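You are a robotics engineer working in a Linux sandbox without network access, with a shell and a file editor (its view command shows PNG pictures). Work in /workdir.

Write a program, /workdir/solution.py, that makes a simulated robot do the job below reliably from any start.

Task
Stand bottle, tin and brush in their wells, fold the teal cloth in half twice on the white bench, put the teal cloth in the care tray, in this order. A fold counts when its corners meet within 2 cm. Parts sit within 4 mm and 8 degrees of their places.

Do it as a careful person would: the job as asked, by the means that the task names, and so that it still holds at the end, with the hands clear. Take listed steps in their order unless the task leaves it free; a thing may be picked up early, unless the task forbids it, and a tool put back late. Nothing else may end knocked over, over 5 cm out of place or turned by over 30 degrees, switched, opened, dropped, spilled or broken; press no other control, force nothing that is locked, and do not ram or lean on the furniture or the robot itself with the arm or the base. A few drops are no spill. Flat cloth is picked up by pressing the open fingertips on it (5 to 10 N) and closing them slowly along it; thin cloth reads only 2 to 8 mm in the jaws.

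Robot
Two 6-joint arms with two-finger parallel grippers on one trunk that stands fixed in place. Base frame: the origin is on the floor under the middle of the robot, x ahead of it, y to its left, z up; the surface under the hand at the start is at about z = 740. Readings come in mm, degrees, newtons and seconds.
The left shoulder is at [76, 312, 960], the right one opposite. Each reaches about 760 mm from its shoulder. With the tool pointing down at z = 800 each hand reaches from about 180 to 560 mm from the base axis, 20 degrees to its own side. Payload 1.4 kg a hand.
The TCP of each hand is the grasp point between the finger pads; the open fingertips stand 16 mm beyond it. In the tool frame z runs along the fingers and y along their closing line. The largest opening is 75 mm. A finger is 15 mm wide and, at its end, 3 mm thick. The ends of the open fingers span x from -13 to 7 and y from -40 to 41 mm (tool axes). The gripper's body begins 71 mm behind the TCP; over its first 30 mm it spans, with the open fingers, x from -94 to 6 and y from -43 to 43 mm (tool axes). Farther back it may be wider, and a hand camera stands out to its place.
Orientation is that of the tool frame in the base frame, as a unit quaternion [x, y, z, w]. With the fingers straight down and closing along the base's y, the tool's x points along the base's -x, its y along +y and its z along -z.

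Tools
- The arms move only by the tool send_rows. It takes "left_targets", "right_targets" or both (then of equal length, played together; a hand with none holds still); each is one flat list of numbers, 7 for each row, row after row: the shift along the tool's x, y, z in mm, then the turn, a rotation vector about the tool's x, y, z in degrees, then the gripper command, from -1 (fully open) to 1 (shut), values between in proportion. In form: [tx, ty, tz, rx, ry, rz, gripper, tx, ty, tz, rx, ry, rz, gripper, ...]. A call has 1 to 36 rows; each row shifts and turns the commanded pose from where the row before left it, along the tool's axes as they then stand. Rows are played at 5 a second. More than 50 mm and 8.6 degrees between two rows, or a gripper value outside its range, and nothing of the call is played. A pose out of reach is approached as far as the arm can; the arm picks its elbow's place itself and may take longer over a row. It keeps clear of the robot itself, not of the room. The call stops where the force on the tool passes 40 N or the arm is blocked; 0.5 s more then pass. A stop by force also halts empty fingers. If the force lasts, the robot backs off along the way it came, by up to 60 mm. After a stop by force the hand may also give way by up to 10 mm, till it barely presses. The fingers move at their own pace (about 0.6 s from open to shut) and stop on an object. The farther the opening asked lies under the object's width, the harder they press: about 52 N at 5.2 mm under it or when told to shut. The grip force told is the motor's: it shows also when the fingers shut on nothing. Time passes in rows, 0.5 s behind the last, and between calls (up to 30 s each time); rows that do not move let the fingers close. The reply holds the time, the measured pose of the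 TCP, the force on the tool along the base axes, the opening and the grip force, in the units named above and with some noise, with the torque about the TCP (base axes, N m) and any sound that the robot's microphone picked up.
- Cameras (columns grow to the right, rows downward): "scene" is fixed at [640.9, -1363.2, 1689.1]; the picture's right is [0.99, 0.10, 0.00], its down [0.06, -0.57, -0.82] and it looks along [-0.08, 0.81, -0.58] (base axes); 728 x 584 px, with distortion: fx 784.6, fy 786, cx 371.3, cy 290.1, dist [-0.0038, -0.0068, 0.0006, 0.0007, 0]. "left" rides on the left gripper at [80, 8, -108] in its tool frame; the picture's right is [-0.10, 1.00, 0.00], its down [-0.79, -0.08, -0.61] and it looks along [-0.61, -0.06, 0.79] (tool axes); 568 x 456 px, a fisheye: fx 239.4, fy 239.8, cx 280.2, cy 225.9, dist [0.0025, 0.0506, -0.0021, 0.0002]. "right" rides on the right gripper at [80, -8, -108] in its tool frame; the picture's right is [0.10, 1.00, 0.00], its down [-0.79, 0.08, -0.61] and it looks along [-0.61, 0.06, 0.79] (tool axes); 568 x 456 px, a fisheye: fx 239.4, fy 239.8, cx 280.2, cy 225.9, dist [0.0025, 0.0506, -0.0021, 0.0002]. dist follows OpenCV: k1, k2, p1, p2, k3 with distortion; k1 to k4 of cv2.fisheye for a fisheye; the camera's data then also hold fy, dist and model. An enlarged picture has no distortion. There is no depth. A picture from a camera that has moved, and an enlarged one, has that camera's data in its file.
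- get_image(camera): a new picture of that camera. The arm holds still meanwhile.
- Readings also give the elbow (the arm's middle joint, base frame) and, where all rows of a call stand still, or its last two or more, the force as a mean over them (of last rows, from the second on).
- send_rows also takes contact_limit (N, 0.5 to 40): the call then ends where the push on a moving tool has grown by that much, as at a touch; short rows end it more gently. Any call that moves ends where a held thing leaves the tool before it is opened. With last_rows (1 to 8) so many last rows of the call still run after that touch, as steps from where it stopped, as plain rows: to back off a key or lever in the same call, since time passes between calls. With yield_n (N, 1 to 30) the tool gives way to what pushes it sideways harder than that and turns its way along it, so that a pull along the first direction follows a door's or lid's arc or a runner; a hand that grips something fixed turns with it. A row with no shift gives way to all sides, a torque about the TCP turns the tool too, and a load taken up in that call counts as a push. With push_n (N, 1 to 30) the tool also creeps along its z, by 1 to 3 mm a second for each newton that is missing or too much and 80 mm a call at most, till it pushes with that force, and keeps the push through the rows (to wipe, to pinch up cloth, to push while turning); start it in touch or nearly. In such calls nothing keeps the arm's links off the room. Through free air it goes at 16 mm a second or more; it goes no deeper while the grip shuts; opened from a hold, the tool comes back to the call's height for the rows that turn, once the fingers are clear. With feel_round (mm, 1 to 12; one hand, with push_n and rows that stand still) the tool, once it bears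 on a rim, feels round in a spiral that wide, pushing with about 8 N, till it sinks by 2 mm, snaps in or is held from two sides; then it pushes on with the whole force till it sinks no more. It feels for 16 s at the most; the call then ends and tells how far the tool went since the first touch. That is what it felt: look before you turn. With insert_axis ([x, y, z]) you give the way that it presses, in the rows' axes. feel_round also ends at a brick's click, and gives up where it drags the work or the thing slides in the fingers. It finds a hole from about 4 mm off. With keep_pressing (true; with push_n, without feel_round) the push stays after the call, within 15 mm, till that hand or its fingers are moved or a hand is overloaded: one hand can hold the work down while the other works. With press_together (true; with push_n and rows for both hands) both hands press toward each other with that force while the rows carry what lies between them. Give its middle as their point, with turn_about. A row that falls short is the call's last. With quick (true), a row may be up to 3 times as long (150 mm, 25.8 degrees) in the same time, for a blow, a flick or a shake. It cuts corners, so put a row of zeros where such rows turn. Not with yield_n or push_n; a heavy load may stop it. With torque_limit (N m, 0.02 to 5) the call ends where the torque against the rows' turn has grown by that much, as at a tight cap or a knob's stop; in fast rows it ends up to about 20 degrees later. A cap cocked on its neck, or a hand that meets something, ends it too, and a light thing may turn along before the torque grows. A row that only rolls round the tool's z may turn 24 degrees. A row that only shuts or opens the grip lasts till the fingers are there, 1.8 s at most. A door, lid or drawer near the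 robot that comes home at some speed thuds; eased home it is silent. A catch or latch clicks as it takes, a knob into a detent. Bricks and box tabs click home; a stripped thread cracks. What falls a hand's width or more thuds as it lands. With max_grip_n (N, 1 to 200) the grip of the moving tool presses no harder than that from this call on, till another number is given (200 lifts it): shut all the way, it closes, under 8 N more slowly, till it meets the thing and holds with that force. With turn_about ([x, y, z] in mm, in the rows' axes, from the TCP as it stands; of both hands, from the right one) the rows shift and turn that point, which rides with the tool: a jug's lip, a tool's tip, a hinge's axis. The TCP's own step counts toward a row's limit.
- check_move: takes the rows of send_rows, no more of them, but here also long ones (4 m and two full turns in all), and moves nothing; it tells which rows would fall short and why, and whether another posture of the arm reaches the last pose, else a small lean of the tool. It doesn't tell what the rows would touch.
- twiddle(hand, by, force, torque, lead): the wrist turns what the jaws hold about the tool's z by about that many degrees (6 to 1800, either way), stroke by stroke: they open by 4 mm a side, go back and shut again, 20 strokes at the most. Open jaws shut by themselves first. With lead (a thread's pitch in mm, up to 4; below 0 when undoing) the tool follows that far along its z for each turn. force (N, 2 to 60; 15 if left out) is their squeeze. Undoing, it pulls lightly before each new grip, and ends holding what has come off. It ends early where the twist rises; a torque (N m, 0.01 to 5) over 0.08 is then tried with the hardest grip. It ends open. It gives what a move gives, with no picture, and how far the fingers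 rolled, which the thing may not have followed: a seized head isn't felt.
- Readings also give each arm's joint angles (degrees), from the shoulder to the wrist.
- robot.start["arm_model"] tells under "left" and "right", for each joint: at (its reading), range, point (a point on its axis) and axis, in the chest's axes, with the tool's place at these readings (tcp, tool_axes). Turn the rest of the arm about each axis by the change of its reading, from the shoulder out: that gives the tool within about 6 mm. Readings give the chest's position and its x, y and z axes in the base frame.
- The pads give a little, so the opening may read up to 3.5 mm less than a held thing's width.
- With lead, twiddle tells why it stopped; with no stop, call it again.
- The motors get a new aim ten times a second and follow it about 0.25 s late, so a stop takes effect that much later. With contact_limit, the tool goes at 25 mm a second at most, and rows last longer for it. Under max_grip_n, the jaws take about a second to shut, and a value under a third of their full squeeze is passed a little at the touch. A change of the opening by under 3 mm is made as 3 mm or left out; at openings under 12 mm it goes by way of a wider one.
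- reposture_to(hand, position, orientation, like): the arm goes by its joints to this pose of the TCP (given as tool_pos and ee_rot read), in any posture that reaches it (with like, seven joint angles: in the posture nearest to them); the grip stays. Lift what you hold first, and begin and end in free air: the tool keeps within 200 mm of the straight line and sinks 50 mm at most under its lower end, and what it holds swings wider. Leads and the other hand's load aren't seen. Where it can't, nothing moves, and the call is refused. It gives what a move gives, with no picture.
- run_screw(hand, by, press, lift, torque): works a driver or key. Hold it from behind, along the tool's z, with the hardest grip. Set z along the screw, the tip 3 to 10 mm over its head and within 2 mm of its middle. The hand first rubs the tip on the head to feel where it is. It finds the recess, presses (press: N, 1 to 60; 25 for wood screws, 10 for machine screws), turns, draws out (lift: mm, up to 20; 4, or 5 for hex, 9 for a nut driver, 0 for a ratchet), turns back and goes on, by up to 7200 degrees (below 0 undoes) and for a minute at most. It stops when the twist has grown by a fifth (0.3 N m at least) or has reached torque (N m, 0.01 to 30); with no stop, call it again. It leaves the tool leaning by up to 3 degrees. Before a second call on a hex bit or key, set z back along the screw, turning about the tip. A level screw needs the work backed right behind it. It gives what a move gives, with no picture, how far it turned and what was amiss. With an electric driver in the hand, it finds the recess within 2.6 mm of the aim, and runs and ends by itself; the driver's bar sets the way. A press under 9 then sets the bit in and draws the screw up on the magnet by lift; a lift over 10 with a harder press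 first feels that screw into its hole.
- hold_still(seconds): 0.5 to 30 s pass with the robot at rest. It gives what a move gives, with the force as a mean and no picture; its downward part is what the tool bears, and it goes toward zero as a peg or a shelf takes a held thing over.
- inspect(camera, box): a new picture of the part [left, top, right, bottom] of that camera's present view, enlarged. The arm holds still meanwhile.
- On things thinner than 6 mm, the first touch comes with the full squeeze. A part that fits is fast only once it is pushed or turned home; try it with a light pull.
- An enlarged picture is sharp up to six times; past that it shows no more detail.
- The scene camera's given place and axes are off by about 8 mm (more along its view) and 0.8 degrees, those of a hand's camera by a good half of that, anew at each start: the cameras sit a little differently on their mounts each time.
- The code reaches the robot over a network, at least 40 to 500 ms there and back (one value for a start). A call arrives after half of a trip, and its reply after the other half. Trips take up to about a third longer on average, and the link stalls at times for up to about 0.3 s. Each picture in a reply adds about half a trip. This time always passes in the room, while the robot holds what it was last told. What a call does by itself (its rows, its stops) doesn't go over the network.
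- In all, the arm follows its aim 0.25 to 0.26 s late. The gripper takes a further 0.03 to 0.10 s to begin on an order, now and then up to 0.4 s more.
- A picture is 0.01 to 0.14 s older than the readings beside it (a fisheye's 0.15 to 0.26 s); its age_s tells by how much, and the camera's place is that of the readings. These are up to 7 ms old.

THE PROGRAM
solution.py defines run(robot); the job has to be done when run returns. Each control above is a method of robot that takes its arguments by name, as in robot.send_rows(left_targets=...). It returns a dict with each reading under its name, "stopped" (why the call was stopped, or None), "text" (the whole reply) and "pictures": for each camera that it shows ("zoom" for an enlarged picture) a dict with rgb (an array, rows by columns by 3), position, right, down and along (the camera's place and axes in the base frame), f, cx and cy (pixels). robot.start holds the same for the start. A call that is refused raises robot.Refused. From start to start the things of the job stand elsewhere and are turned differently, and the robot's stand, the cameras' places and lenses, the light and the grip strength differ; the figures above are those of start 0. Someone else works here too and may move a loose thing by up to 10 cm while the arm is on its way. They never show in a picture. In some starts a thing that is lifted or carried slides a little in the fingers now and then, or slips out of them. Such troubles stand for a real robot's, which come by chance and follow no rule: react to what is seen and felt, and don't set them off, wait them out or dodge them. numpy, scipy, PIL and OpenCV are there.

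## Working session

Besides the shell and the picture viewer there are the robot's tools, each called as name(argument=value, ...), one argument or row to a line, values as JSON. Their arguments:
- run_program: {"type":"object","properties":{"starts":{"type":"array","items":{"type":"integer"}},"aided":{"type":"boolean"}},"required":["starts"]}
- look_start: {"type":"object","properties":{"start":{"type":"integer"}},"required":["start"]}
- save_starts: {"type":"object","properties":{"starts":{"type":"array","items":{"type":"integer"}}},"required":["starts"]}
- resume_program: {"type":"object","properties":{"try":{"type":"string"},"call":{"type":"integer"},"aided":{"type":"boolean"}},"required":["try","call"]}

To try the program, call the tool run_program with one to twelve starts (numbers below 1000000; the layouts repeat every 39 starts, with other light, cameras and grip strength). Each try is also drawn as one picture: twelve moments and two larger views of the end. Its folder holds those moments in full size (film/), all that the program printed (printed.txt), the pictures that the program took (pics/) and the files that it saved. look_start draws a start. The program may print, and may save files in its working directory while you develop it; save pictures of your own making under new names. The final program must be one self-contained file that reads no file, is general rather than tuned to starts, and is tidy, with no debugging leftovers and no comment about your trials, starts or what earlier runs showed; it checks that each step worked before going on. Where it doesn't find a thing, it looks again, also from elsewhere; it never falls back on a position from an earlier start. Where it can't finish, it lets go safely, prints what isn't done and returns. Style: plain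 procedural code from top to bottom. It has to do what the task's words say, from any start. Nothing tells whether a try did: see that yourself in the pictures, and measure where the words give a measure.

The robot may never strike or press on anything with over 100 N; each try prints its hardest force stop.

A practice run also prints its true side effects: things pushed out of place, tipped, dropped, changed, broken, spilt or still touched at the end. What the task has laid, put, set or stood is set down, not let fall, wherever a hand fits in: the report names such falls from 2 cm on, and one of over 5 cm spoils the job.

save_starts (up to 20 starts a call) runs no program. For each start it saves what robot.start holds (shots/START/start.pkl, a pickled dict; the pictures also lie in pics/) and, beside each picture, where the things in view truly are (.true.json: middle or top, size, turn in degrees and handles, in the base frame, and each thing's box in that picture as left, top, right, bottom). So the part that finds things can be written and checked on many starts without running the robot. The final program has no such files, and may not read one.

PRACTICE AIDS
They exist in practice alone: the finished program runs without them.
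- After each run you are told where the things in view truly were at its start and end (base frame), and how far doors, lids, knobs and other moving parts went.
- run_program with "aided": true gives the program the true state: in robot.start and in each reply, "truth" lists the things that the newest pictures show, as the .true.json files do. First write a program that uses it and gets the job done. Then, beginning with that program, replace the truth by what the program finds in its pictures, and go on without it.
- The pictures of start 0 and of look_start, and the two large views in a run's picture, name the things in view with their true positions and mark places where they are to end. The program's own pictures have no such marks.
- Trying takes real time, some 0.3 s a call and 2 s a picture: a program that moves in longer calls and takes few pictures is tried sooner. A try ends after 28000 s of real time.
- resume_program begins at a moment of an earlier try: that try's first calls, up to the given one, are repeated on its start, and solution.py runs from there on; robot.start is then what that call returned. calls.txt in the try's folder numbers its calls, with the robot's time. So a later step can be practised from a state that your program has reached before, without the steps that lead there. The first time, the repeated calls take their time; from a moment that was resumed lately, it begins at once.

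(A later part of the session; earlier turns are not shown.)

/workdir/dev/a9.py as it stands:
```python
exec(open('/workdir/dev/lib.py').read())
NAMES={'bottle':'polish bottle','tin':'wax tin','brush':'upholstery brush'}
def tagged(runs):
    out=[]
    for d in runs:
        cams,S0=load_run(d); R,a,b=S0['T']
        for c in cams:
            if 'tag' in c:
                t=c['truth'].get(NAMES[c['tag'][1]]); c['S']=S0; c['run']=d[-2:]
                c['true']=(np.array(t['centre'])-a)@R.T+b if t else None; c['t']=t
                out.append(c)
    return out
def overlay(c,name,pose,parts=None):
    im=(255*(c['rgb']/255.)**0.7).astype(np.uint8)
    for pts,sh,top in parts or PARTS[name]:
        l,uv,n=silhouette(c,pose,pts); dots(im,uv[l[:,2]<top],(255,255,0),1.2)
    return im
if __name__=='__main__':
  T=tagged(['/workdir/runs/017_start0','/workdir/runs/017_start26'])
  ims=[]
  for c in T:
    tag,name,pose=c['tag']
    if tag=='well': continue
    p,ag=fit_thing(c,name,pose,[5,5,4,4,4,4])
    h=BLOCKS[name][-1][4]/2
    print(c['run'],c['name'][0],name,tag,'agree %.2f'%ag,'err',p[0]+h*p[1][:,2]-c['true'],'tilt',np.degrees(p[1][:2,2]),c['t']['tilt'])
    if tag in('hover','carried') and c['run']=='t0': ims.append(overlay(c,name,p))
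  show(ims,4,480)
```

```bash
cd /workdir && cat src/e_plan.py src/e_things.py
```

```text
# ---------------------------------------------------------------- planning round the things on the bench

# Each thing as upright blocks with round corners: half length, half width, corner radius, bottom and top.
BLOCKS = {'bottle': [(20, 20, 20, 0, 92), (12, 12, 12, 92, 114)], 'tin': [(24, 24, 24, 0, 32)], 'brush': [(40, 15.5, 4, 0, 36)]}
THICKNESS = {'bottle': 40.0, 'tin': 48.0, 'brush': 31.0}
TIP_HEIGHTS = {'bottle': (50.0, 62.0), 'tin': (19.5,), 'brush': (20.0,)}
BACK_OFF = {'bottle': 72.0, 'tin': 45.0, 'brush': 45.0}
SAFE = BENCH + 175.0


def outside(points, pose, block):
    """How far points lie outside a block that stands at pose."""
    hx, hy, r, bottom, top = block
    p = (points - pose[0]) @ pose[1]
    q = np.abs(p[..., :2]) - [hx - r, hy - r]
    d = np.stack([norm(np.maximum(q, 0)) + np.minimum(q.max(-1), 0) - r, np.maximum(bottom - p[..., 2], p[..., 2] - top)], -1)
    return norm(np.maximum(d, 0)) + np.minimum(d.max(-1), 0)


def hand_points(side, opening):
    """Points on the fingers and in the camera's view of them, and points on the rest of the hand, in the tool frame."""
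    key = (side, round(opening))
    if key not in S.setdefault('clouds', {}):
        fingers = [np.linspace(f[a], f[b], 5) for f in finger_points(opening)
                   for a, b in ((0, 4), (1, 5), (2, 6), (3, 7), (4, 8), (5, 9), (6, 10), (7, 11), (9, 11), (5, 11))]
        body = [[x, y, z] for x in np.linspace(-94, 7, 7) for y in np.linspace(-44, 44, 7) for z in (-62, -82, -101)]
        motor = [[-44 + 32 * np.cos(a), 32 * np.sin(a), z] for a in np.arange(0, 6.2, 0.785) for z in (-120, -145, -170, -195)]
        camera = [[x, 8 * SIGN[side] + y, z] for x in (20, 45, 62, 80, 98) for y in (-20, 0, 20) for z in (-128, -110, -92 if x > 50 else -105)]
        view = [np.linspace([80, 0, -108], [10, y, 10], 7) for y in (-12, 12)]
        S['clouds'][key] = np.concatenate(fingers + view), np.array(body + motor + camera)
    return S['clouds'][key]


def thing_points(name):
    return np.concatenate([rounded_box(hx, hy, r, 10.0)[0] + z * UP for hx, hy, r, bottom, top in BLOCKS[name]
                           for z in np.linspace(bottom, top, 2 + int((top - bottom) / 20))])


def free_space(points, spare=(), tray=True):
    """How far points keep off the things and the tray."""
    gaps = [outside(points, pose, block).min() for name, pose in S['things'].items() if name not in spare for block in BLOCKS[name]]
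    if tray:
        gaps.append(outside(points, (at(S['tray'], BENCH), rotv([0, 0, S['tray'][2]])), (*TRAY_HALF, 12, 0, 24)).min())
    return min(gaps, default=99.0)


def clearance(side, pose, opening, target=None):
    """How far the hand keeps off everything; its fingers may be at the target and low over bench and tray."""
    fingers, rest = (points @ pose[1].T + pose[0] for points in hand_points(side, opening))
    return min(free_space(fingers, [target], tray=False), free_space(rest), rest[:, 2].min() - BENCH)


def backed(pose, by):
    return pose[0] - by * pose[1][:, 2], pose[1]


def raised(pose, by):
    return pose[0] + by * UP, pose[1]


def within(pose, other):
    """The other pose as seen from pose."""
    return (other[0] - pose[0]) @ pose[1], pose[1].T @ other[1]


def onto(pose, local):
    return pose[0] + pose[1] @ local[0], pose[1] @ local[1]


def hand_for(place, held):
    """The pose of the hand that puts the held thing at place."""
    R = place[1] @ held[1].T
    return place[0] - R @ held[0], R


def standing(p, yaw=0.0):
    return np.asarray(p, float), rotv([0, 0, yaw])


def grip_on(place, yaw, pitch, height):
    """The hand's pose with the lowest corners of its fingers at this height on a standing thing."""
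    R = tool(yaw, pitch)
    drop = max(-(R @ [6, 0, 16])[2], -(R @ [-9, 0, 16])[2])
    return place[0] + (height + drop) * UP - at(R @ [0, 0, 9], 0), R


def worth(side, name, pose, opening, lift):
    """How good a pose at a thing is, with its ways in and out; below zero it will not do."""
    room = min(room_at(side, pose), room_at(side, raised(pose, lift)))
    if room < 0:
        return room - 50
    ways = [backed(pose, BACK_OFF[name] * k) for k in (0, 0.5, 1)]
    room = min(room, room_at(side, ways[-1]))
    gap = min(clearance(side, way, opening, name) for way in ways)
    spin = abs(joints_for(side, *pose)[0][5])
    return min(room, gap - 3, 0) * 10 + min(room, 14) * 0.7 + min(gap, 16) - 0.025 * spin if min(room, gap - 3) >= 0 else min(room, gap - 3)


def yaws_for(side, name, place):
    first = heading(place[1][:, 0]) if name == 'brush' else heading(place[0] - arm_base(side))
    return first + (np.array([0, 180.0]) if name == 'brush' else np.arange(-105.0, 106.0, 15.0))


def places_for(side, name, goal, held):
    """The poses in which the held thing may be set at goal, with the hand's for each."""
    if name == 'brush' and goal[1] is not None:
        radial = along(heading(goal[0] - arm_base(side)) + 90)
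        places = [(goal[0], rotv(-radial * lean) @ rotv([0, 0, turn]) @ goal[1]) for turn in (0, 180) for lean in (0, 2, 4, 6, 9, 12, 16, 20, 24)]
    else:
        places = [standing(goal[0], yaw) for yaw in range(0, 360, 10)]
    return [(place, hand_for(place, held)) for place in places]


def best_place(side, name, goal, held, lift):
    """The best of those poses: its worth, the thing's and the hand's."""
    rated = []
    for place, pose in places_for(side, name, goal, held):
        value, lean = worth(side, name, pose, THICKNESS[name] + 14, lift), np.degrees(np.arccos(min(place[1][2, 2], 1.0)))
        if side == 'left' and name == 'brush' and value >= 0:
            value = min(value, max(worth('right', name, grip_on(place, yaw, 5, 20), 57, 15) for yaw in yaws_for('right', name, place)))
        rated.append((value if value < 0 else max(value - 1.5 * lean, 0.1 - lean / 300), place, pose))
    return max(rated, key=lambda r: r[0])


def best_grip(side, name, goals, lift):
    """The grip on a thing that best serves to set it at one of the goals: its worth, the hand's pose and that goal."""
    place, best = S['things'][name], (-np.inf, None, None)
    for height in TIP_HEIGHTS[name]:
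        for pitch in sorted(range(-30, 71, 5), key=lambda a: abs(a - 15)):
            cost = 0.06 * abs(pitch - 15) + 0.2 * (height - TIP_HEIGHTS[name][0])
            grips = [grip_on(place, yaw, pitch, height) for yaw in yaws_for(side, name, place)]
            value, grip = max(((worth(side, name, g, THICKNESS[name] + 26, 18), g) for g in grips), key=lambda r: r[0])
            for goal in goals:
                if value - cost * (value > 0) <= best[0]:
                    break
                both = min(value, best_place(side, name, goal, within(grip, place), lift)[0])
                both = both if both < 0 else max(both - cost, 0.0)
                if both > best[0]:
                    best = both, grip, goal
    return best


def handover_spots():
    """Places well inside the cloth that lie about as near to one arm as to the other."""
    outline = S['corners'][:, :2].astype(np.float32)
    grid = [p for p in level_grid(S['corners'].mean(0), (180, 180), 15.0).reshape(-1, 3)
            if cv2.pointPolygonTest(outline, tuple(p[:2]), True) > 55 and free_space(p[None] + 10 * UP) > 70]
    return [(min(grid, key=lambda p: sum((norm((p - arm_base(s))[:2]) - r) ** 2 for s, r in zip(SIDES, radii))), None)
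            for radii in ((450, 430), (540, 430))] if grid else []


def way_gap(side, poses, opening, name=None, held=None):
    """The least clearance and the least room of the joints along straight lines through poses."""
    gap = room = 99.0
    for a, b in zip(poses, poses[1:]):
        for pose in straight(a, b, int(row_count(a, b, 15.0, 8.0)) + 1):
            gap, room = min(gap, clearance(side, pose, opening, name)), min(room, room_at(side, pose))
            if held is not None:
                p, R = onto(pose, held)
                gap = min(gap, free_space(thing_points(name) @ R.T + p, [name]))
    return gap, room


def carry_way(side, name, held, start, end):
    """The lowest free way for a held thing between two poses of the hand, both just off what it stands on."""
    across = np.cross(UP, unit(at(end[0] - start[0], 0)))
    best = (-np.inf, None)
    for rise, bow in sorted(((r, b) for r in (0, 20, 40, 70, 110) for b in (0, -50, 50, -100, 100, -150, 150)), key=lambda w: w[0] + 0.15 * abs(w[1])):
        low = min(start[0][2], end[0][2])
        level = max(low + rise, end[0][2])
        way = [(at(start[0], max(start[0][2], low + rise)), start[1])]
        for k, (p, R) in enumerate(straight(start, end, 8), 1):
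            z = way[0][0][2] + (level - way[0][0][2]) * min(k / 3, 1)
            way.append((at(p + across * bow * np.sin(np.pi * k / 8), z), R))
        way = [leaned(side, pose, 2.0, 20) for pose in way] + [end]
        gap, room = way_gap(side, way, THICKNESS[name], name, held)
        value = min(gap - min(9.0, way_gap(side, [end, end], THICKNESS[name], name, held)[0] - 1), room)
        if value > best[0]:
            best = value, way
        if value >= 0:
            break
    return best[1]


def over(side, pose):
    """The pose at a height where nothing is in the way, drawn toward the arm's base as far as its reach asks."""
    home = unit(at(arm_base(side) - pose[0], 0))
    for back in range(0, 120, 10):
        high = leaned(side, (at(pose[0] + home * back, max(SAFE, pose[0][2])), pose[1]), 4.0, 14)
        if room_at(side, high) >= 4:
            break
    return high


def go_to(robot, goals):
    """Takes empty hands to poses, over the things where the straight way is not free."""
    ways = {}
    for s, pose in goals.items():
        here = true_pose(s, S['aim'][s])
        gap, room = way_gap(s, [here, pose], width(s)) if row_count(here, pose, 130.0, 50.0) < 1 else (0, 0)
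        ways[s] = [pose] if gap > 8 and room > 0 else [over(s, here), over(s, pose), pose]
    return travel(robot, ways)


# ---------------------------------------------------------------- bottle, tin, brush and their wells in pictures

def lathe(profile):
    return np.array([r * along(a) + z * UP for r, z in profile for a in range(0, 360, 6)])


def brush_back(hx=40.0, hy=15.2, bottom=16.3, top=36.0, r=5.3):
    ball = [np.cos(np.radians(e)) * along(a) + np.sin(np.radians(e)) * UP for a in range(0, 360, 15) for e in range(-90, 91, 15)]
    middles = [[sx * (hx - r), sy * (hy - r), z] for sx in (-1, 1) for sy in (-1, 1) for z in (bottom + r, top - r)]
    return (np.array(middles)[:, None] + r * np.array(ball)).reshape(-1, 3)


def share(c, i, j):
    return (c[..., i] - c[..., j]) / (c[..., i] + c[..., j] + 0.06)


def lid_shade(c):
    return np.sqrt(np.maximum(share(c, 0, 1), 0.0) + 0.03)


def wood_shade(c):
    return np.maximum(share(c, 0, 2), 0.0)


def cap_shade(c):
    return 0.5 * share(c, 1, 0) - 0.6 * np.sqrt(c[..., 2])


def body_shade(c):
    return np.sqrt(c[..., 0])


# The parts of each thing that stand out: their points, what rises toward their inside, and up to which height their outline shows.
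PARTS = {'bottle': [(lathe([(11.8, 96.1), (11.8, 112.7), (10.5, 114.0)]), cap_shade, 200),
                    (lathe([(19.3, 0.0), (20.3, 1.0), (20.3, 72.0)]), body_shade, 71)],
         'tin': [(lathe([(22.3, 32.0)]), lid_shade, 200)],
         'brush': [(brush_back(), wood_shade, 200)]}


def mark_of(name, c):
    """The pixels that have the colour of a thing's first part."""
    red_green, green_blue = share(c, 0, 1), share(c, 1, 2)
    if name == 'tin':
        return (red_green > 0.13) & (red_green > 1.6 * green_blue)
    if name == 'brush':
        return (green_blue > 0.11) & (red_green > 0.06) & (red_green < 1.6 * green_blue)
    return (red_green < -0.12) & (green_blue > 0.058)


def silhouette(cam, pose, points, count=90):
    """Points on the outline of a convex part, in its own frame, with their pixels and inward normals."""
    uv = project(cam, points @ pose[1].T + pose[0])
    hull = cv2.convexHull(uv.astype(np.float32), returnPoints=False)[:, 0]
    hull = np.r_[hull, hull[0]]
    run = np.r_[0, np.cumsum(norm(np.diff(uv[hull], axis=0)))]
    marks = np.linspace(0, run[-1], count, endpoint=False)
    local = np.stack([np.interp(marks, run, points[hull, i]) for i in range(3)], -1)
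    uv = project(cam, local @ pose[1].T + pose[0])
    t = unit(np.roll(uv, -1, 0) - np.roll(uv, 1, 0))
    n = np.stack([-t[:, 1], t[:, 0]], -1)
    return local, uv, n * np.sign(np.sum((uv.mean(0) - uv) * n))


def shifted(pose, x, axes, pivot):
    """The pose shifted by x[:3] and turned about pivot by x[3:], both along axes."""
    turn = rotv(axes @ x[3:])
    return pivot + turn @ (pose[0] - pivot) + axes @ x[:3], turn @ pose[1]


def fit_edges(cam, pose, search, spread, axes, pivot, reaches):
    """Fits a pose to the edges that search finds. Gives it and the share of the edges in view that agree."""
    scale = cam['f'] / norm(pivot - cam['position'])
    x, agree = np.zeros(6), 0.0

    def misfit(x):
        p, R = shifted(pose, x, axes, pivot)
        return np.r_[np.sum((project(cam, local @ R.T + p) - hits) * n, 1) / blur, 2 * x / spread]
    for reach in reaches:
        local, hits, n, sought = search(shifted(pose, x, axes, pivot), max(reach * scale, 1.5))
        if len(local) < 15:
            return pose, 0.0
        blur = max(0.5, reach * scale / 4)
        fit = least_squares(misfit, x, loss=robust(len(local)), x_scale=spread, max_nfev=20)
        x, agree = fit.x, np.sum(np.abs(fit.fun[:-6]) < 2) / sought
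    return shifted(pose, x, axes, pivot), agree


def robust(count):
    """A loss that forgives outliers among the first residuals, but not among the rest."""
    def loss(z):
        out = np.array([np.log1p(z), 1 / (1 + z), -1 / (1 + z) ** 2])
        out[:, count:] = z[count:], np.ones(len(z) - count), np.zeros(len(z) - count)
        return out
    return loss


def fit_thing(cam, name, pose, spread, axes=np.eye(3), pivot=None, reaches=(5, 3, 1.5, 0.8), parts=None):
    shades = [shade(colours(cam)) for _, shade, _ in parts or PARTS[name]]

    def search(pose, reach):
        found, sought = [], 30
        for (points, shade, top), image in zip(parts or PARTS[name], shades):
            local, uv, n = silhouette(cam, pose, points)
            hits, rise = steepest(cam, image, uv, n, reach, either=shade is body_shade)
            shown = (local[:, 2] < top) & in_view(cam, uv) & ~behind_hand(cam, uv)
            ok = shown & (rise > 0.014)
            found.append((local[ok], hits[ok], n[ok]))
            sought += max(shown.sum() - 30 / len(shades), 0)
        return (*(np.concatenate(column) for column in zip(*found)), sought)
    pivot = pose[0] + 0.5 * BLOCKS[name][-1][4] * pose[1][:, 2] if pivot is None else pivot
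    return fit_edges(cam, pose, search, np.asarray(spread, float), axes, pivot, reaches)


def well_of(name):
    """The pose of a thing that stands in its well."""
    return standing(in_tray(S['tray'], [*WELLS[name][:2], 4.0]), S['tray'][2] + 90)


def covers(cam, name, pose):
    """The part of a picture that a thing at pose covers."""
    mask = np.zeros(cam['rgb'].shape[:2], np.uint8)
    uv = project(cam, (thing_points(name) * [1.06, 1.06, 1.02] - 0.5 * UP) @ pose[1].T + pose[0])
    return cv2.fillConvexPoly(mask, cv2.convexHull(np.round(uv).astype(np.int32)), 1)


def rim_of(name):
    """Points on both edges of a well's rim, in the tray's frame, and the directions in which the rim lies from them."""
    x, y, z, hx, hy, r = WELLS[name]
    rim, inward = rounded_box(hx, hy, r, 2.5)
    return np.r_[rim, rim + (1.7 if name == 'brush' else 2.55) * inward] + [x, y, z], np.r_[inward, -inward]


def tray_ridges():
    """The same for all the light ridges of the tray."""
    wall, inward = rounded_box(TRAY_HALF[0] - 5, TRAY_HALF[1] - 5, 7.0, 2.5)
    divider = np.array([[77.5, y, 24.0] for y in np.arange(-104, 105, 2.5)])
    parts = [rim_of(name) for name in WELLS] + [(wall + 23.5 * UP, -inward), (divider, np.tile([-1.0, 0, 0], (len(divider), 1)))]
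    return [np.concatenate(column) for column in zip(*parts)]


def fit_well(cam, name, hidden, span=9.0):
    """The pose of a well from the light ridge of its rim, and the share of the rim that agrees."""
    light = np.log(cv2.GaussianBlur(colours(cam).mean(2), (0, 0), 0.8) + 0.03)
    hidden, well = hidden | hand_mask(cam), well_of(name)

    def shows(uv):
        return in_view(cam, uv) & (sample(hidden, uv) == 0)
    points, toward = tray_ridges()
    near = (norm(points[:, :2] - WELLS[name][:2]) < 62) & shows(project(cam, in_tray(S['tray'], points)))
    if near.sum() < 30:
        return well, 0.0
    shifts = np.concatenate([level_grid(z * UP, (span, span), 0.6).reshape(-1, 1, 3) for z in (-2.0, 0.0, 2.0)])
    on, off = (project(cam, in_tray(S['tray'], points[near] + d * toward[near]) + shifts) for d in (0.9, -0.9))
    shown = shows(on) & shows(off)
    rises = np.tanh(3 * (sample(light, on) - sample(light, off))) * shown
    shift = shifts[np.argmax(rises.sum(1) / (shown.sum(1) + 0.2 * near.sum())), 0]
    points, toward = rim_of(name)
    local, toward = (in_tray(S['tray'], points) - well[0]) @ well[1], toward @ rotv([0, 0, 90])

    def search(pose, reach):
        points = local @ pose[1].T + pose[0]
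        hits, n, rise = edge_search(cam, light, points, np.cross(toward, UP) @ pose[1].T, toward @ pose[1].T, reach)
        shown = shows(project(cam, points))
        ok = shown & (rise > 0.008)
        return local[ok], hits[ok], n[ok], max(shown.sum(), 50)
    return fit_edges(cam, (well[0] + shift, well[1]), search, np.array([4, 4, 3, 0.7, 0.7, 2.0]), np.eye(3),
                     well[0] + local.mean(0)[2] * UP, (1.5, 1.0, 0.6))
```

```bash
cd /workdir && cat src/f_cloth.py src/y_dev.py dev/m_common.py dev/m9.py dev/lib.py dev/v.py
```

```text
# ---------------------------------------------------------------- handling the cloth

def tips_at(side, point, yaw, tilt=0.0, room=3.0):
    """The pose with the fingers' ends at point and their closing line across yaw, leaning about that line as the reach asks."""
    for pitch in sorted(range(-40, 51, 2), key=abs):
        R = tool(yaw, pitch, tilt)
        end = np.array([5.5 if pitch > 0 else -8.0 if pitch < 0 else -1.0, 0.0, 16.0])
        pose = point - R @ end, R
        if room_at(side, pose) >= room:
            return pose
    return None


def squeeze(side):
    return S['last'][side + '_grasp_force']


def has_cloth(side):
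    return width(side) > 0.6 and squeeze(side) > 20


def pinch(robot, poses, inward, opening=44.0, push=9.0, follow=1.0):
    """Presses the fingertips on the cloth's edge and closes them along it, the inner one staying where it pins the layers."""
    sides = list(poses)
    set_grip(robot, sides, opening)
    move(robot, {s: raised(poses[s], 4) for s in sides}, step=15)
    settle(robot, {s: raised(poses[s], 4) for s in sides}, 0.7, 3)
    wait(robot, sides, 7, push_n=push)
    log('pressed', [(np.round(where(s)[0] - poses[s][0], 1), np.round(vec_of(poses[s][1].T @ where(s)[1]), 1)) for s in sides])  #DEV
    gaps = [*np.linspace(opening, 12, int((opening - 12) / 3.3) + 1)[1:], 0.0]
    play(robot, {s: [(S['aim'][s][0] + inward[s] * (follow * (opening - max(gap, 3)) / 2 + 0.15 * k), S['aim'][s][1], grip_for(gap))
                     for k, gap in enumerate(gaps, 1)] for s in sides}, push_n=push)
    for _ in range(3):
        if all(squeeze(s) > 30 and width(s) < 12 for s in sides):
            break
        set_grip(robot, sides, 0, 1, push_n=push)


def edge_near(cam, guess, inward, half=14.0):
    """The point of the cloth's outline across from guess, or None."""
    rim, ok = cloth_rim(cam)
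    d = rim[ok] - guess
    across, deep = d @ np.cross(UP, inward), d @ inward
    near = (np.abs(across) < half) & (np.abs(deep) < 45) & (np.cross(UP, rim_tangents(rim)[ok]) @ inward > 0.8)
    return at(guess + inward * np.median(deep[near]), CLOTH_LEVEL) if near.sum() >= 4 else None


def corner_near(cam, guess, toward, within=60.0):
    """The cloth's corner near guess as a picture shows it, or None."""
    rim, ok = cloth_rim(cam)
    near = norm(rim - guess) < within
    if near.sum() < 20:
        return None
    first = np.argmin(near) if not near.all() else 0
    rim, ok, near = (np.roll(a, -first, 0) for a in (rim, ok, near))
    corner, seen = rim_corner(rim[near], ok[near], toward)
    return corner if seen else None


def fingertips(side):
    p, R = where(side)
    return p + 16 * R[:, 2], R


def carry(robot, tracks, step=16.0):
    """Takes the fingertips through their poses, the hands leaning no more than their reach asks."""
    rows = {s: [] for s in tracks}
    here = {s: true_pose(s, S['aim'][s]) for s in tracks}
    here = {s: (p + 16 * R[:, 2], R) for s, (p, R) in here.items()}
    for there in zip(*tracks.values()):
        there = dict(zip(tracks, there))
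        n = max(1, int(np.ceil(max(row_count(here[s], there[s], step, 4.0) for s in tracks))))
        for s in tracks:
            rows[s] += straight(here[s], there[s], n)
        here = there
    goals = {}
    for s, poses in rows.items():
        def leaning(p, R, lean):
            R = rotv(-along(heading(p - arm_base(s)) + 90) * lean) @ R
            return p - 16 * R[:, 2], R
        need = np.array([next((a for a in range(0, 52, 2) if room_at(s, leaning(p, R, a)) >= 3), 0) for p, R in poses])
        k = np.arange(len(need))
        need = np.max(need[None] - 2.5 * np.abs(k[:, None] - k[None]), axis=1)
        goals[s] = [leaning(p, R, a) for (p, R), a in zip(poses, need)]
    return move(robot, goals, step=45.0, turn=8.0)


# ---- dev helpers
import time, pickle
DEV = {'log': open('log.txt', 'w'), 'pics': [], 'snaps': [], 't0': time.time()}
np.set_printoptions(suppress=True, precision=1, linewidth=200)


def log(*a):
    print(*a, file=DEV['log'], flush=True)


def say(*a):
    print(*a); log(*a)


def note(reply):
    if 'left_tool_pos' in reply:
        S['last'] = reply
    if 'truth' in reply:
        DEV['truth'] = reply['truth']
    DEV['calls'] = DEV.get('calls', -1) + 1
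    return reply


def log_play(paths, options):
    r = S['last']
    for s in paths:
        p, R = reading(s)
        log(f"  #{DEV['calls']} t{r['t']} {s[0]} n{len(paths[s])} p{where(s)[0]} d{p - S['aim'][s][0]} dR{vec_of(R @ S['aim'][s][1].T)} F{force(s)} w{width(s)} g{r[s + '_grasp_force']}", options or '', r['stopped'] or '')
    extra = [l for l in r['text'].split('\n') if not l.startswith(('left_', 'right_', 'chest', 't:', 'right joints', 'left joints', 'stopped'))]
    if extra: log('     TEXT', extra)


def log_picture(name, cam):
    DEV['pics'].append((DEV['calls'], name, {k: v for k, v in cam.items() if k != 'rgb'}, {t['name'] + ('_top' if 'top' in t else ''): t for t in DEV.get('truth', [])}))
    log(f"  #{DEV['calls']} picture {name}", 'zoom' if 'model' not in cam else '')


def log_learn(cam, righted, seen):
    side = cam['side']
    if seen:
        log('  learn', side, 'before', seen[0] - cam['position'], vec_of(seen[1].T @ axes_of(cam)), 'after', seen[0] - righted['position'], vec_of(seen[1].T @ axes_of(righted)), 'tips', len(S['tips'][side]), S['errors'][side])
    else:
        log('  learn', side, 'nothing')


def truth(name, key='centre'):
    for t in DEV.get('truth', []):
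        if name in t['name'] and key in t:
            return t


def snap(robot, centre, half):
    DEV['snaps'].append(close_up(robot, 'scene', around(np.array(centre, float), half))['rgb'])


def hand_snap(robot, side):
    DEV['snaps'].append(picture(robot, side)['rgb'])


def tip_snap(robot, side):
    DEV['snaps'].append(picture(robot, side, [184, 130, 384, 290])['rgb'])


def sheet(cols=5, w=340, name='sheet.png'):
    ims = []
    for i in DEV['snaps']:
        k = min(w / i.shape[1], w * .8 / i.shape[0]); im = np.zeros((int(w * .8), w, 3), np.uint8)
        j = cv2.resize(i[:, :, ::-1], (int(i.shape[1] * k), int(i.shape[0] * k)), interpolation=cv2.INTER_AREA)
        im[:j.shape[0], :j.shape[1]] = j[:im.shape[0], :im.shape[1]]; cv2.putText(im, str(len(ims)), (4, 18), 0, .6, (0, 0, 255), 2); ims.append(im)
    while len(ims) % cols: ims.append(ims[0] * 0)
    if ims: cv2.imwrite(name, np.vstack([np.hstack(ims[i:i + cols]) for i in range(0, len(ims), cols)]))


def true_corners(tag='', out=None):
    t = truth('cloth')
    if not t: return None
    c = np.array(t['own_corners'])
    (out or log)(tag, 'CLOTH', c.astype(int).tolist(), 'top', t['top_z'], 'open', t['lies_open'], 'd03 %.0f d12 %.0f d01 %.0f d23 %.0f d02 %.0f d13 %.0f' % tuple(norm(c[i] - c[j]) for i, j in ((0, 3), (1, 2), (0, 1), (2, 3), (0, 2), (1, 3))))
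    return c


def plain_state():
    return {k: v for k, v in S.items() if k != 'last'}


def finish_dev():
    sheet()
    pickle.dump({'pics': DEV['pics'], 'S': plain_state()}, open('dev.pkl', 'wb'))
    log('real time', time.time() - DEV['t0'])


def dev_setup(robot):
    begin(robot)
    picture(robot, 'scene')
    park(robot, SIDES, bench_points())
    assert survey(robot)
    c = np.array(truth('cloth')['own_corners'])[:, :2]; m = S['corners'][:, :2]
    a = c - c.mean(0); b = m - m.mean(0)
    ang = np.degrees(np.arctan2(np.sum(a[:, 0] * b[:, 1] - a[:, 1] * b[:, 0]), np.sum(a * b)))
    S['T'] = (rotv([0, 0, ang]), at(c.mean(0), 0), at(m.mean(0), 0))
    for s in SIDES:
        calibrate(robot, s)
        park(robot, [s], bench_points())


def mine(p):
    R, a, b = S['T']
    return (np.asarray(p, float) - a) @ R.T + b


def tc(tag='', out=None):
    t = truth('cloth')
    c = mine(t['own_corners'])
    (out or log)(tag, 'CLOTH', c.astype(int).tolist(), 'top', t['top_z'], 'open', t['lies_open'], 'd03 %.0f d12 %.0f d01 %.0f d23 %.0f d02 %.0f d13 %.0f' % tuple(norm(c[i] - c[j]) for i, j in ((0, 3), (1, 2), (0, 1), (2, 3), (0, 2), (1, 3))))
    return c


def start_no():
    import os, re
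    m = re.search(r'start(\d+)', os.getcwd())
    return int(m.group(1)) if m else -1


NAMES = {'bottle': 'polish bottle', 'tin': 'wax tin', 'brush': 'upholstery brush'}


def true_thing(name):
    t = truth(NAMES[name])
    if t is None: return None
    log('   TRUE', name, mine(t['centre']), t['yaw'], 'tilt', t['tilt'], t['foot_top_z'])
    return standing(at(mine(t['centre']), t['foot_top_z'][0]), t['yaw'] + heading(S['T'][0][:, 0]))


def zoom_on(robot, side, name, place, tag):
    picture(robot, side)
    cam = close_up(robot, side, (thing_points(name) * 1.15 - [0, 0, 5]) @ place[1].T + place[0])
    DEV['pics'][-1][2]['tag'] = (tag, name, place)
    DEV['snaps'].append(cam['rgb'])
    return cam


def well_of(name):
    w = WELLS[name]
    return standing(in_tray(S['tray'], [w[0], w[1], 4]), S['tray'][2] + 90)


def transfer(robot, side, name, goals, lift):
    value, grip, goal = best_grip(side, name, goals, lift)
    held = within(grip, S['things'][name])
    log('PLAN', side, name, value, grip[0], goal[0])
    set_grip(robot, [side], 75)
    go_to(robot, {side: backed(grip, BACK_OFF[name])}); wait(robot, [side])
    zoom_on(robot, side, name, S['things'][name], 'hover')
    now = true_thing(name)
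    if norm(now[0] - S['things'][name][0]) > 8:
        say('moved', name, now[0] - S['things'][name][0])
        S['things'][name] = now
        return transfer(robot, side, name, goals, lift)
    move(robot, {side: grip}, step=12); settle(robot, {side: grip})
    zoom_on(robot, side, name, S['things'][name], 'open'); true_thing(name)
    set_grip(robot, [side], 0)
    held = within(where(side), S['things'][name])
    move(robot, {side: raised(grip, 14)}, step=7); wait(robot, [side])
    zoom_on(robot, side, name, onto(where(side), held), 'held'); true_thing(name)
    value, place, pose = best_place(side, name, goal, held, lift)
    above = raised(pose, lift if side == 'left' else 32)
    way = carry_way(side, name, held, raised(grip, 14), above)
    move(robot, {side: way}, step=25)
    settle(robot, {side: above})
    zoom_on(robot, side, name, onto(where(side), held), 'carried'); true_thing(name)
    if side == 'right':
        cam = close_up(robot, side, around(place[0], 45, 20)); DEV['pics'][-1][2]['tag'] = ('well', name, place); DEV['snaps'].append(cam['rgb'])
        rim = raised(pose, WELLS[name][2] - 4 + 3)
        move(robot, {side: rim}, step=5); settle(robot, {side: rim})
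        zoom_on(robot, side, name, onto(where(side), held), 'rim'); true_thing(name)
        axis = where(side)[1].T @ -UP
        wait(robot, [side], 5, push_n=6, feel_round=6, insert_axis=[float(x) for x in axis])
        log('depth', (where(side)[0] - pose[0]))
    else:
        move(robot, {side: raised(pose, 3)}, step=5); settle(robot, {side: raised(pose, 3)})
        nudge(robot, {side: -6 * UP}, step=2)
    zoom_on(robot, side, name, onto(where(side), held), 'down'); true_thing(name)
    set_grip(robot, [side], THICKNESS[name] + 14, 2)
    take_up([side], 0.5)
    move(robot, {side: backed(where(side), BACK_OFF[name])}, step=12)
    picture(robot, side)
    S['things'][name] = true_thing(name)
    go_to(robot, {side: park_pose(side, bench_points())})


def run(robot):
    try:
        dev_setup(robot)
        picture(robot, 'scene')
        S['things'] = {name: true_thing(name) for name in NAMES}
        for name in NAMES:
            transfer(robot, 'left', name, handover_spots(), 15)
            transfer(robot, 'right', name, [well_of(name)], WELLS[name][2] + 4)
            say(name, S['things'][name][0] - well_of(name)[0])
    finally:
        finish_dev()
import glob,os,json
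_cwd=os.getcwd(); os.makedirs('/tmp/w',exist_ok=True); _src=''.join(open(f).read() for f in sorted(glob.glob('/workdir/src/[a-y]_*.py'))); os.chdir('/tmp/w'); open('/tmp/w/all.py','w').write(_src); exec(compile(_src,'/tmp/w/all.py','exec')); os.chdir(_cwd)
np.set_printoptions(suppress=True,precision=1,linewidth=200)
def load_run(d):
    D=pickle.load(open(d+'/dev.pkl','rb')); files=sorted(f for f in glob.glob(d+'/pics/*.png') if not os.path.basename(f).startswith('000'))
    out=[]
    for (n,name,cam,tr),f in zip(D['pics'],files):
        cam=dict(cam); cam['rgb']=cv2.imread(f)[:,:,::-1].copy(); cam['n']=n; cam['name']=name; cam['truth']=tr; cam['file']=f
        if 'model' not in cam and name!='scene' and 'white' not in cam: cam['white']=white_of([c for c in out if c['name']==name and 'model' in c][-1])
        out.append(cam)
    return out,D['S']
def show(ims,cols=3,w=500,name='/workdir/dev/last.png'):
    DEV['snaps']=ims; sheet(cols,w,name)
def dots(im,uv,col=(255,0,0),r=1.0):
    for u,v in np.asarray(uv).reshape(-1,2):
        if abs(u)<1e4 and abs(v)<1e4: cv2.circle(im,(int(u*16),int(v*16)),int(r*16),col,-1,16,4)
    return im
import sys
exec(open('/workdir/dev/lib.py').read())
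cols=int(sys.argv[1]); w=int(sys.argv[2])
show([cv2.imread(f)[:,:,::-1] for f in sys.argv[3:]],cols,w)
```

```bash
cd /workdir && cat dev/m7h.py dev/m7.py dev/m6h.py; cat dev/a10.py dev/a11.py; ls runs/017_start1 runs/017_start1/pics; cat runs/017_start1/log.txt | head -30
```

```text
def grab(robot, edges, w, push, tilt, out=4.0, first=False, look=True):
    """edges: side -> (point, inward, yaw)"""
    def pose_of(s, p):
        _, inward, yaw = edges[s]
        return tips_at(s, at(p, CLOTH_LEVEL) + inward * (w / 2 - out), yaw, tilt * np.sign(along(yaw + 90) @ inward))
    poses = {s: pose_of(s, e[0]) for s, e in edges.items()}
    travel(robot, {s: ([leaned(s, (at(poses[s][0], 930), poses[s][1]))] if first else []) + [leaned(s, raised(poses[s], 45))] for s in edges})
    for s, e in edges.items():
        p = edge_near(picture(robot, s), e[0], e[1], 9)
        log('edge seen', None if p is None else p - e[0])
        if p is not None: poses[s] = pose_of(s, p)
    pinch(robot, poses, {s: e[1] for s, e in edges.items()}, w, push)
    for s in edges: S.setdefault('bite', {})[s] = (where(s)[0] - poses[s][0]) @ edges[s][1] + w / 2 - out
    log('widths', [width(s) for s in edges], 'bite', S['bite'])
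    return poses


def lift_off(robot, sides, by=32):
    nudge(robot, {s: by * UP for s in sides}, step=8); take_up(sides)



def fold1(robot, w=40, pat=True):
    picture(robot, 'scene')
    c = tc('start')
    tray = S['tray']
    X = max(470, min(tray[0] - 145, c[:2, 0].min()) + 175)
    yc = max(tray[1] + 111 + 172 + 50, c[:, 1].mean())
    base = heading(c[3] + c[2] - c[0] - c[1])
    grab(robot, {s: (c[k] + along(base - SIGN[s] * 90) * 10, along(base), base - SIGN[s] * 90) for s, k in (('left', 0), ('right', 1))}, w, 9, 1.5, first=True)
    lift_off(robot, SIDES)
    log('w1', [width(s) for s in SIDES])
    tips = {s: fingertips(s)[0] for s in SIDES}
    half = norm(tips['left'] - tips['right']) / 2 - 1
    up = {s: tool(-SIGN[s] * 90) for s in SIDES}
    x0 = (tips['left'][0] + tips['right'][0]) / 2
    carry(robot, {s: [(np.array([(x0 + X - 250) / 2, yc + SIGN[s] * half, BENCH + 80]), up[s]), (np.array([X - 250, yc + SIGN[s] * half, BENCH + 120]), up[s])] for s in SIDES})
    picture(robot, 'scene')
    c = tc('dragged'); log('X', X, 'yc', yc)
    u = np.cross(unit(c[3] - c[2]), UP); u[2] = 0; base = heading(u)
    mid = (c[2] + c[3]) / 2
    b = w - 3
    carry(robot, {s: [(at(mid + u * (a - b) + along(base + 90) * SIGN[s] * half, BENCH + h), tool(base - SIGN[s] * 90)) for a, h in ((-155, 136), (-85, 104), (-29, 52), (-4, 16), (0, 7))] for s in SIDES})
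    at_release = {s: fingertips(s)[0] for s in SIDES}
    set_grip(robot, SIDES, 24)
    carry(robot, {s: [(at(at_release[s] + u * (b + 5), BENCH + 9), fingertips(s)[1])] for s in SIDES}, 6)
    if pat:
        wait(robot, SIDES, 5, push_n=2)
    nudge(robot, {s: 70 * UP for s in SIDES}, step=12); take_up(SIDES)
    travel(robot, {'left': park_pose('left', bench_points())})
    picture(robot, 'right')
    c = tc('fold1'); log('rel', c[0] - at_release['left'], c[1] - at_release['right'])
    return c


def fold2(robot, c, across=86, w=46, sweep='straight', path='high', crease=False, hend=11):
    s = 'right'; tray = S['tray']
    v = unit(at(c[3] - c[2], 0)); base = heading(v); n = along(base + 90)
    if crease:
        pose = tips_at(s, at(c[2] + n * 168 + v * 24, BENCH + 3), base - 90)
        travel(robot, {s: raised(pose, 45)}); set_grip(robot, [s], 30)
        move(robot, {s: raised(pose, 6)}); wait(robot, [s], 8, push_n=8); lift_off(robot, [s], 50)
    p = at(c[2] + n * across, CLOTH_LEVEL)
    grab(robot, {s: (p, v, base - 90)}, w, 10, 2.5)
    lift_off(robot, [s])
    log('w2', width(s))
    Y = max(tray[1] + 111 + 215, min(150, c[3][1]))
    tip = fingertips(s)[0]
    R = tool(base - 90)
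    if path == 'high':
        carry(robot, {s: [(np.array([tip[0], (tip[1] + Y - 250) / 2, BENCH + 80]), R), (np.array([tip[0], Y - 250, BENCH + 120]), R)]})
        pts = ((-155, 136), (-85, 104), (-29, 52), (-4, hend + 8), (0, hend))
    else:
        carry(robot, {s: [(np.array([tip[0], Y - 290, BENCH + 45]), R), (np.array([tip[0], Y - 260, BENCH + 70]), R)]})
        pts = ((-155, 80), (-85, 65), (-29, 40), (-4, hend + 8), (0, hend))
    picture(robot, s)
    c = tc('dragged2')
    mid = (c[0] + c[3]) / 2 + n * (across - 0)
    b = w - 10
    carry(robot, {s: [(at(mid + v * (a - b), BENCH + h), R) for a, h in pts]})
    snap(robot, mid - v * 86, 130)
    tc('down2'); rel, R = fingertips(s)
    set_grip(robot, [s], 24)
    z = BENCH + 12
    if sweep == 'diag':
        carry(robot, {s: [(at(rel + v * 20, z), R), (at(rel + v * (b + 10) + n * 75, z), R)]}, 6)
    else:
        carry(robot, {s: [(at(rel + v * (b + 8), z), R)]}, 6)
    if sweep == 'twice':
        a = rel - v * 50 + n * 5
        carry(robot, {s: [(at(rel + v * (b + 8), z + 45), R), (at(a, z + 45), R), (at(a, z - 1), R), (at(rel + v * (b + 10) + n * 80, z - 1), R)]}, 8)
    carry(robot, {s: [(at(fingertips(s)[0], z + 50), R)]})
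    if sweep != 'none':
        a = at(mid - n * (across - 14) - v * 22, BENCH + 12)
        carry(robot, {s: [(raised((a, R), 45)), (a, R)]}); wait(robot, [s], 5, push_n=2); lift_off(robot, [s], 70)
    park(robot, [s], bench_points())
    snap(robot, mid - v * 86, 120)
    c = tc('fold2'); log('rel2', c[1] - rel, c[2] - rel)
    return c, v


def run(robot):
    try:
        dev_setup(robot)
        n = start_no(); k = n // 39 % 10
        c = fold1(robot, 40)
        par = [dict(), dict(across=96, w=42), dict(across=88, w=42, sweep='diag'), dict(across=88, w=42, sweep='twice'), dict(crease=True),
               dict(across=92, w=36, sweep='diag'), dict(path='low'), dict(across=92, w=40, path='low', sweep='diag'), dict(across=90, w=42, hend=30), dict(across=100, w=36, crease=True)][k]
        log('PAR', par)
        c, v = fold2(robot, c, **par)
    finally:
        finish_dev()


def carry(robot, tracks, axes, step=18):
    goals = {}
    for s, pts in tracks.items():
        R0, R1 = axes[s]
        v = vec_of(R0.T @ R1)
        goals[s] = []
        for k, p in enumerate(pts):
            R = R0 @ rotv(v * min(1, (k + 1) / max(1, len(pts) - 2)))
            R = leaned(s, (p + 16 * UP, R))[1]
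            R = leaned(s, (p - 16 * R[:, 2], R))[1]
            goals[s].append((p - 16 * R[:, 2], R))
    return move(robot, goals, step=step)




def grab(robot, edges, w, push, tilt, out=4.0, first=False, look=True):
    """edges: side -> (point, inward, yaw)"""
    def pose_of(s, p):
        _, inward, yaw = edges[s]
        return tips_at(s, at(p, CLOTH_LEVEL) + inward * (w / 2 - out), yaw, tilt * np.sign(along(yaw + 90) @ inward))
    poses = {s: pose_of(s, e[0]) for s, e in edges.items()}
    travel(robot, {s: ([leaned(s, (at(poses[s][0], 930), poses[s][1]))] if first else []) + [leaned(s, raised(poses[s], 45))] for s in edges})
    for s, e in edges.items():
        p = edge_near(picture(robot, s), e[0], e[1], 9)
        log('edge seen', None if p is None else p - e[0])
        if p is not None: poses[s] = pose_of(s, p)
    pinch(robot, poses, {s: e[1] for s, e in edges.items()}, w, push)
    for s in edges: S.setdefault('bite', {})[s] = (where(s)[0] - poses[s][0]) @ edges[s][1] + w / 2 - out
    log('widths', [width(s) for s in edges], 'bite', S['bite'])
    return poses


def lift_off(robot, sides, by=32):
    nudge(robot, {s: by * UP for s in sides}, step=8); take_up(sides)


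def fold1(robot, w=40, pat=False):
    picture(robot, 'scene')
    c = tc('start')
    tray = S['tray']
    X = max(470, min(tray[0] - 145, c[:2, 0].min()) + 175)
    yc = max(tray[1] + 111 + 172 + 50, c[:, 1].mean())
    base = heading(c[3] + c[2] - c[0] - c[1])
    grab(robot, {s: (c[k] + along(base - SIGN[s] * 90) * 10, along(base), base - SIGN[s] * 90) for s, k in (('left', 0), ('right', 1))}, w, 9, 1.5, first=True)
    lift_off(robot, SIDES)
    say('w1', [width(s) for s in SIDES])
    tips = {s: where(s)[0] + 16 * where(s)[1][:, 2] for s in SIDES}
    half = norm(tips['left'] - tips['right']) / 2 - 1
    Rs = {s: where(s)[1] for s in SIDES}
    up = {s: tool(-SIGN[s] * 90) for s in SIDES}
    x0 = (tips['left'][0] + tips['right'][0]) / 2
    carry(robot, {s: [np.array([(x0 + X - 250) / 2, yc + SIGN[s] * half, BENCH + 80]), np.array([X - 250, yc + SIGN[s] * half, BENCH + 120])] for s in SIDES}, {s: (Rs[s], up[s]) for s in SIDES})
    picture(robot, 'scene')
    c = tc('dragged'); log('X', X, 'yc', yc)
    u = np.cross(unit(c[3] - c[2]), UP); u[2] = 0; base = heading(u)
    mid = (c[2] + c[3]) / 2
    end = {s: tool(base - SIGN[s] * 90) for s in SIDES}
    b = w - 2
    tracks = {s: [at(mid + u * (a - b) + along(base + 90) * SIGN[s] * half, BENCH + h) for a, h in ((-155, 136), (-85, 104), (-29, 52), (-4, 16), (0, 7))] for s in SIDES}
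    carry(robot, tracks, {s: (up[s], end[s]) for s in SIDES})
    at_release = {s: where(s)[0] + 16 * where(s)[1][:, 2] for s in SIDES}
    set_grip(robot, SIDES, 24)
    nudge(robot, {s: u * (b + 2) + 1 * UP for s in SIDES}, step=6)
    if pat:
        nudge(robot, {s: -6 * UP for s in SIDES}, step=2); wait(robot, SIDES, 3)
    nudge(robot, {s: 60 * UP for s in SIDES}, step=12)
    travel(robot, {'left': park_pose('left', bench_points())})
    travel(robot, {'right': leaned('right', (np.array([X - 150, yc - 330, 900]), tool(0)))})
    snap(robot, [X - 86, yc, 740], 180)
    c = tc('fold1', say); log('rel', c[0] - at_release['left'], c[1] - at_release['right'])
    return c


def fold2(robot, c, across=86, w=46, push=10, tilt=2.5, roll=0):
    s = 'right'; tray = S['tray']
    for attempt in range(3):
        v = unit(at(c[3] - c[2], 0)); base = heading(v)
        p = at(c[2] + along(base + 90) * across, CLOTH_LEVEL)
        grab(robot, {s: (p, v, base - 90)}, w, push, tilt)
        say('w2', width(s)); tip_snap(robot, s)
        if width(s) > 3.3: break
        lift_off(robot, [s], 18); set_grip(robot, [s], 30); lift_off(robot, [s], 40); picture(robot, 'scene'); c = tc('miss'); tilt += 1; w += 4
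    lift_off(robot, [s])
    Y = max(tray[1] + 111 + 215, min(120, c[3][1]))
    tip = where(s)[0]
    R = tool(base - 90)
    carry(robot, {s: [np.array([tip[0], (tip[1] + Y - 250) / 2, BENCH + 80]), np.array([tip[0], Y - 250, BENCH + 120])]}, {s: (where(s)[1], R)})
    picture(robot, 'scene')
    c = tc('dragged2')
    mid = (c[0] + c[3]) / 2 + along(base + 90) * across
    b = w - 5
    R1 = tool(base - 90, 0, -roll)
    carry(robot, {s: [at(mid + v * (a - b), BENCH + h) for a, h in ((-155, 136), (-85, 104), (-29, 52), (-4, 19), (0, 11))]}, {s: (R, R1)})
    snap(robot, mid - v * 86, 130)
    tc('down2'); rel = where(s)[0] + 16 * where(s)[1][:, 2]
    set_grip(robot, [s], 24)
    nudge(robot, {s: v * (b + 2) + 1 * UP}, step=6)
    nudge(robot, {s: 70 * UP - 25 * v}, step=12)
    park(robot, [s], bench_points())
    snap(robot, mid - v * 86, 120)
    c = tc('fold2', say); log('rel2', c[1] - rel, c[2] - rel)
    return c, v


def stow(robot, c, v, w=40, push=10, tilt=4, across=86):
    s = 'right'; base = heading(v)
    goal = in_tray(S['tray'], [-34, 0, 4])
    grab(robot, {s: (at(c.mean(0) + along(base + 90) * across - v * 172, CLOTH_LEVEL), v, base - 90)}, w, push, tilt, out=5)
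    say('w3', width(s)); snap(robot, c.mean(0) + [-86, -86, 0], 130); tc('pinched')
    lift_off(robot, [s])
    R = tool(0); tip = where(s)[0]
    y = np.array([0, 1.0, 0])
    carry(robot, {s: [at(tip, BENCH + 55), np.array([goal[0], tip[1] - 30, BENCH + 70]), goal + 40 * y + 65 * UP]}, {s: (where(s)[1], R)}, step=14)
    snap(robot, goal + 100 * y, 150)
    carry(robot, {s: [goal - (92 - w + 12) * y + 50 * UP, goal - (92 - w + 12) * y + 12 * UP]}, {s: (R, R)}, step=12)
    snap(robot, goal, 130)
    tc('in')
    set_grip(robot, [s], 24)
    nudge(robot, {s: 70 * UP}, step=12)
    park(robot, [s], bench_points())
    snap(robot, goal, 130)
    c = tc('tray', say); log('goal', goal, 'mid', mine(truth('cloth')['centre']))
__name__='x'
exec(open('/workdir/dev/a9.py').read())
T=tagged(['/workdir/runs/017_start0','/workdir/runs/017_start26','/workdir/runs/017_start36'])
np.set_printoptions(precision=2)
ims=[]
for i,c in enumerate(T):
    tag,name,pose=c['tag']
    if tag!='well': continue
    R,a,b=c['S']['T']; tt=c['truth']['care tray']; S.update(tray=np.r_[((np.array(tt['centre'])-a)@R.T+b)[:2]+[3,-3],c['S']['tray'][2]]); prev=T[i-1]
    hp,ag0=fit_thing(prev,name,prev['tag'][2],[5,5,4,4,4,4])
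    p,ag=fit_well(c,name,covers(c,name,hp))
    R,a,b=c['S']['T']; tt=c['truth']['care tray']; tw=np.array(tt['centre'])+rotv([0,0,tt['yaw']+90])@np.r_[WELLS[name][:2],-8]; tw=(tw-a)@R.T+b
    ei=hp[0]+BLOCKS[name][-1][4]/2*hp[1][:,2]-prev['true']
    print(c['run'],name,'agree %.2f'%ag,'err well',p[0]-tw,'err item',ei,'diff',p[0]-tw-ei,'view',unit(p[0]-c['position']),np.degrees(p[1][:2,2]))
    im=(255*(c['rgb']/255.)**0.6).astype(np.uint8); h,hy,hx,r=WELLS[name][2:]; rim,inw=rounded_box(hx,hy,r,2.5)
    for d in (0,2.5): dots(im,project(c,(rim+inw*d+(h-4)*UP)@p[1].T+p[0]),(255,255,0),1)
    ims.append(im)
    light=np.log(colours(c).mean(2)+.03); hid=covers(c,name,hp)|hand_mask(c); o=[]
    for d,sg in((0,1),(2.5,-1)):
        P=(rim+inw*d+(h-4)*UP)@p[1].T+p[0]; hit,n,rise=edge_search(c,light,P,np.cross(inw,UP)@p[1].T,sg*inw@p[1].T,5)
        e=np.sum((on_level(c,hit,P[0,2])-P)*(inw@p[1].T),1); ok=(rise>.008)&(sample(hid,hit)==0); o.append(np.percentile(e[ok],[25,50,75])+d)
    print('      outer/inner',o)
show(ims[:6],3,640)
__name__='x'
exec(open('/workdir/dev/a9.py').read())
T=tagged(['/workdir/runs/017_start0'])
for i,c in enumerate(T):
    tag,name,pose=c['tag']
    if tag!='well' or name!='brush': continue
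    R,a,b=c['S']['T']; tt=c['truth']['care tray']; S.update(tray=np.r_[((np.array(tt['centre'])-a)@R.T+b)[:2],c['S']['tray'][2]])
    light=np.log(colours(c).mean(2)+.03)
    ys=np.arange(-115,-92,.5)
    for x in (100,110,120): print(x,np.round(100*sample(light,project(c,in_tray(S['tray'],[[x,y,18] for y in ys])))).astype(int))
    print(ys)
    hp,_=fit_thing(T[i-1],name,T[i-1]['tag'][2],[5,5,4,4,4,4])
    for d in ([0,0],[3,-3],[-3,3],[3,3]):
        S['tray'][:2]+=d; p,ag=fit_well(c,name,covers(c,name,hp)); S['tray'][:2]-=d; print(d,p[0]-well_of(name)[0],ag)
    cam=c; hidden=covers(c,name,hp)|hand_mask(c)
    shows=lambda uv: in_view(cam, uv) & (sample(hidden, uv) == 0)
    points, toward = tray_ridges()
    near = (norm(points[:, :2] - WELLS[name][:2]) < 62) & shows(project(cam, in_tray(S['tray'], points)))
    shifts=np.array([[0.9,y,2.0] for y in np.arange(-10,3,.6)])[:,None]
    on, off = (project(cam, in_tray(S['tray'], points[near] + d * toward[near]) + shifts) for d in (0.9, -0.9))
    shown = shows(on) & shows(off); rises = np.tanh(3 * (sample(light, on) - sample(light, off))) * shown
    end=abs(toward[near][:,1])>.5
    for s,r,sh in zip(shifts,rises,shown): print(s[0],r[end].sum().round(1),r[~end].sum().round(1),sh.sum(),end.sum())
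runs/017_start1:
calls.txt
dev.pkl
film
film.png
log.txt
pics
printed.txt
solution.py

runs/017_start1/pics:
000_left.json
000_left.png
000_right.json
000_right.png
000_scene.json
000_scene.png
001_scene.json
001_scene.png
003_scene.json
003_scene.png
004_zoom.json
004_zoom.png
005_zoom.json
005_zoom.png
  #1 picture scene 
  #2 t3.9 l n16 p[321.1 298.3 999.3] d[ 1.1 -1.7 -0.7] dR[0.1 0.2 0.2] F[ 2.3 -0.9  0.4] w75.0 g0.1  
  #2 t3.9 r n16 p[ 183.5 -446.5  999.9] d[ 1.4 -1.  -0.1] dR[-0.4  0.3 -0.2] F[ 2.   1.1 -0.2] w75.0 g0.1  
  #3 picture scene 
  #4 picture scene zoom
  #5 picture scene zoom
real time 11.897634744644165
```

```bash
cd /workdir && python3 dev/v.py 3 640 runs/017_start1/pics/003_scene.png runs/017_start1/pics/004_zoom.png runs/017_start1/pics/005_zoom.png; cat dev/a9.py; nproc; cat dev/t1.py | head -40
```

```text
exec(open('/workdir/dev/lib.py').read())
NAMES={'bottle':'polish bottle','tin':'wax tin','brush':'upholstery brush'}
def tagged(runs):
    out=[]
    for d in runs:
        cams,S0=load_run(d); R,a,b=S0['T']
        for c in cams:
            if 'tag' in c:
                t=c['truth'].get(NAMES[c['tag'][1]]); c['S']=S0; c['run']=d[-2:]
                c['true']=(np.array(t['centre'])-a)@R.T+b if t else None; c['t']=t
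                out.append(c)
    return out
def overlay(c,name,pose,parts=None):
    im=(255*(c['rgb']/255.)**0.7).astype(np.uint8)
    for pts,sh,top in parts or PARTS[name]:
        l,uv,n=silhouette(c,pose,pts); dots(im,uv[l[:,2]<top],(255,255,0),1.2)
    return im
if __name__=='__main__':
  T=tagged(['/workdir/runs/017_start0','/workdir/runs/017_start26'])
  ims=[]
  for c in T:
    tag,name,pose=c['tag']
    if tag=='well': continue
    p,ag=fit_thing(c,name,pose,[5,5,4,4,4,4])
    h=BLOCKS[name][-1][4]/2
    print(c['run'],c['name'][0],name,tag,'agree %.2f'%ag,'err',p[0]+h*p[1][:,2]-c['true'],'tilt',np.degrees(p[1][:2,2]),c['t']['tilt'])
    if tag in('hover','carried') and c['run']=='t0': ims.append(overlay(c,name,p))
  show(ims,4,480)
2
exec(open('/workdir/dev/lib.py').read())
for i in range(39):
    s=pickle.load(open(f'shots/{i}/start.pkl','rb')); cam=s['pictures']['scene']
    T={t['name']:t for t in json.load(open(f'shots/{i}/pics/000_scene.true.json'))['things']}
    t0=time.time();tr=spot_tray(cam); rim,ok=cloth_rim(cam); c,seen=rim_corners(rim,ok)
    S['scene_view']=cam
    print(i,None if tr is None else tr-[*T['care tray']['centre'][:2],0],seen*1,norm(c-T['teal cloth']['own_corners']),[(park_pose(s,bench_points())[0][:2].astype(int).tolist(),int(hides(s,park_pose(s,bench_points()),bench_points()))) for s in SIDES])
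```

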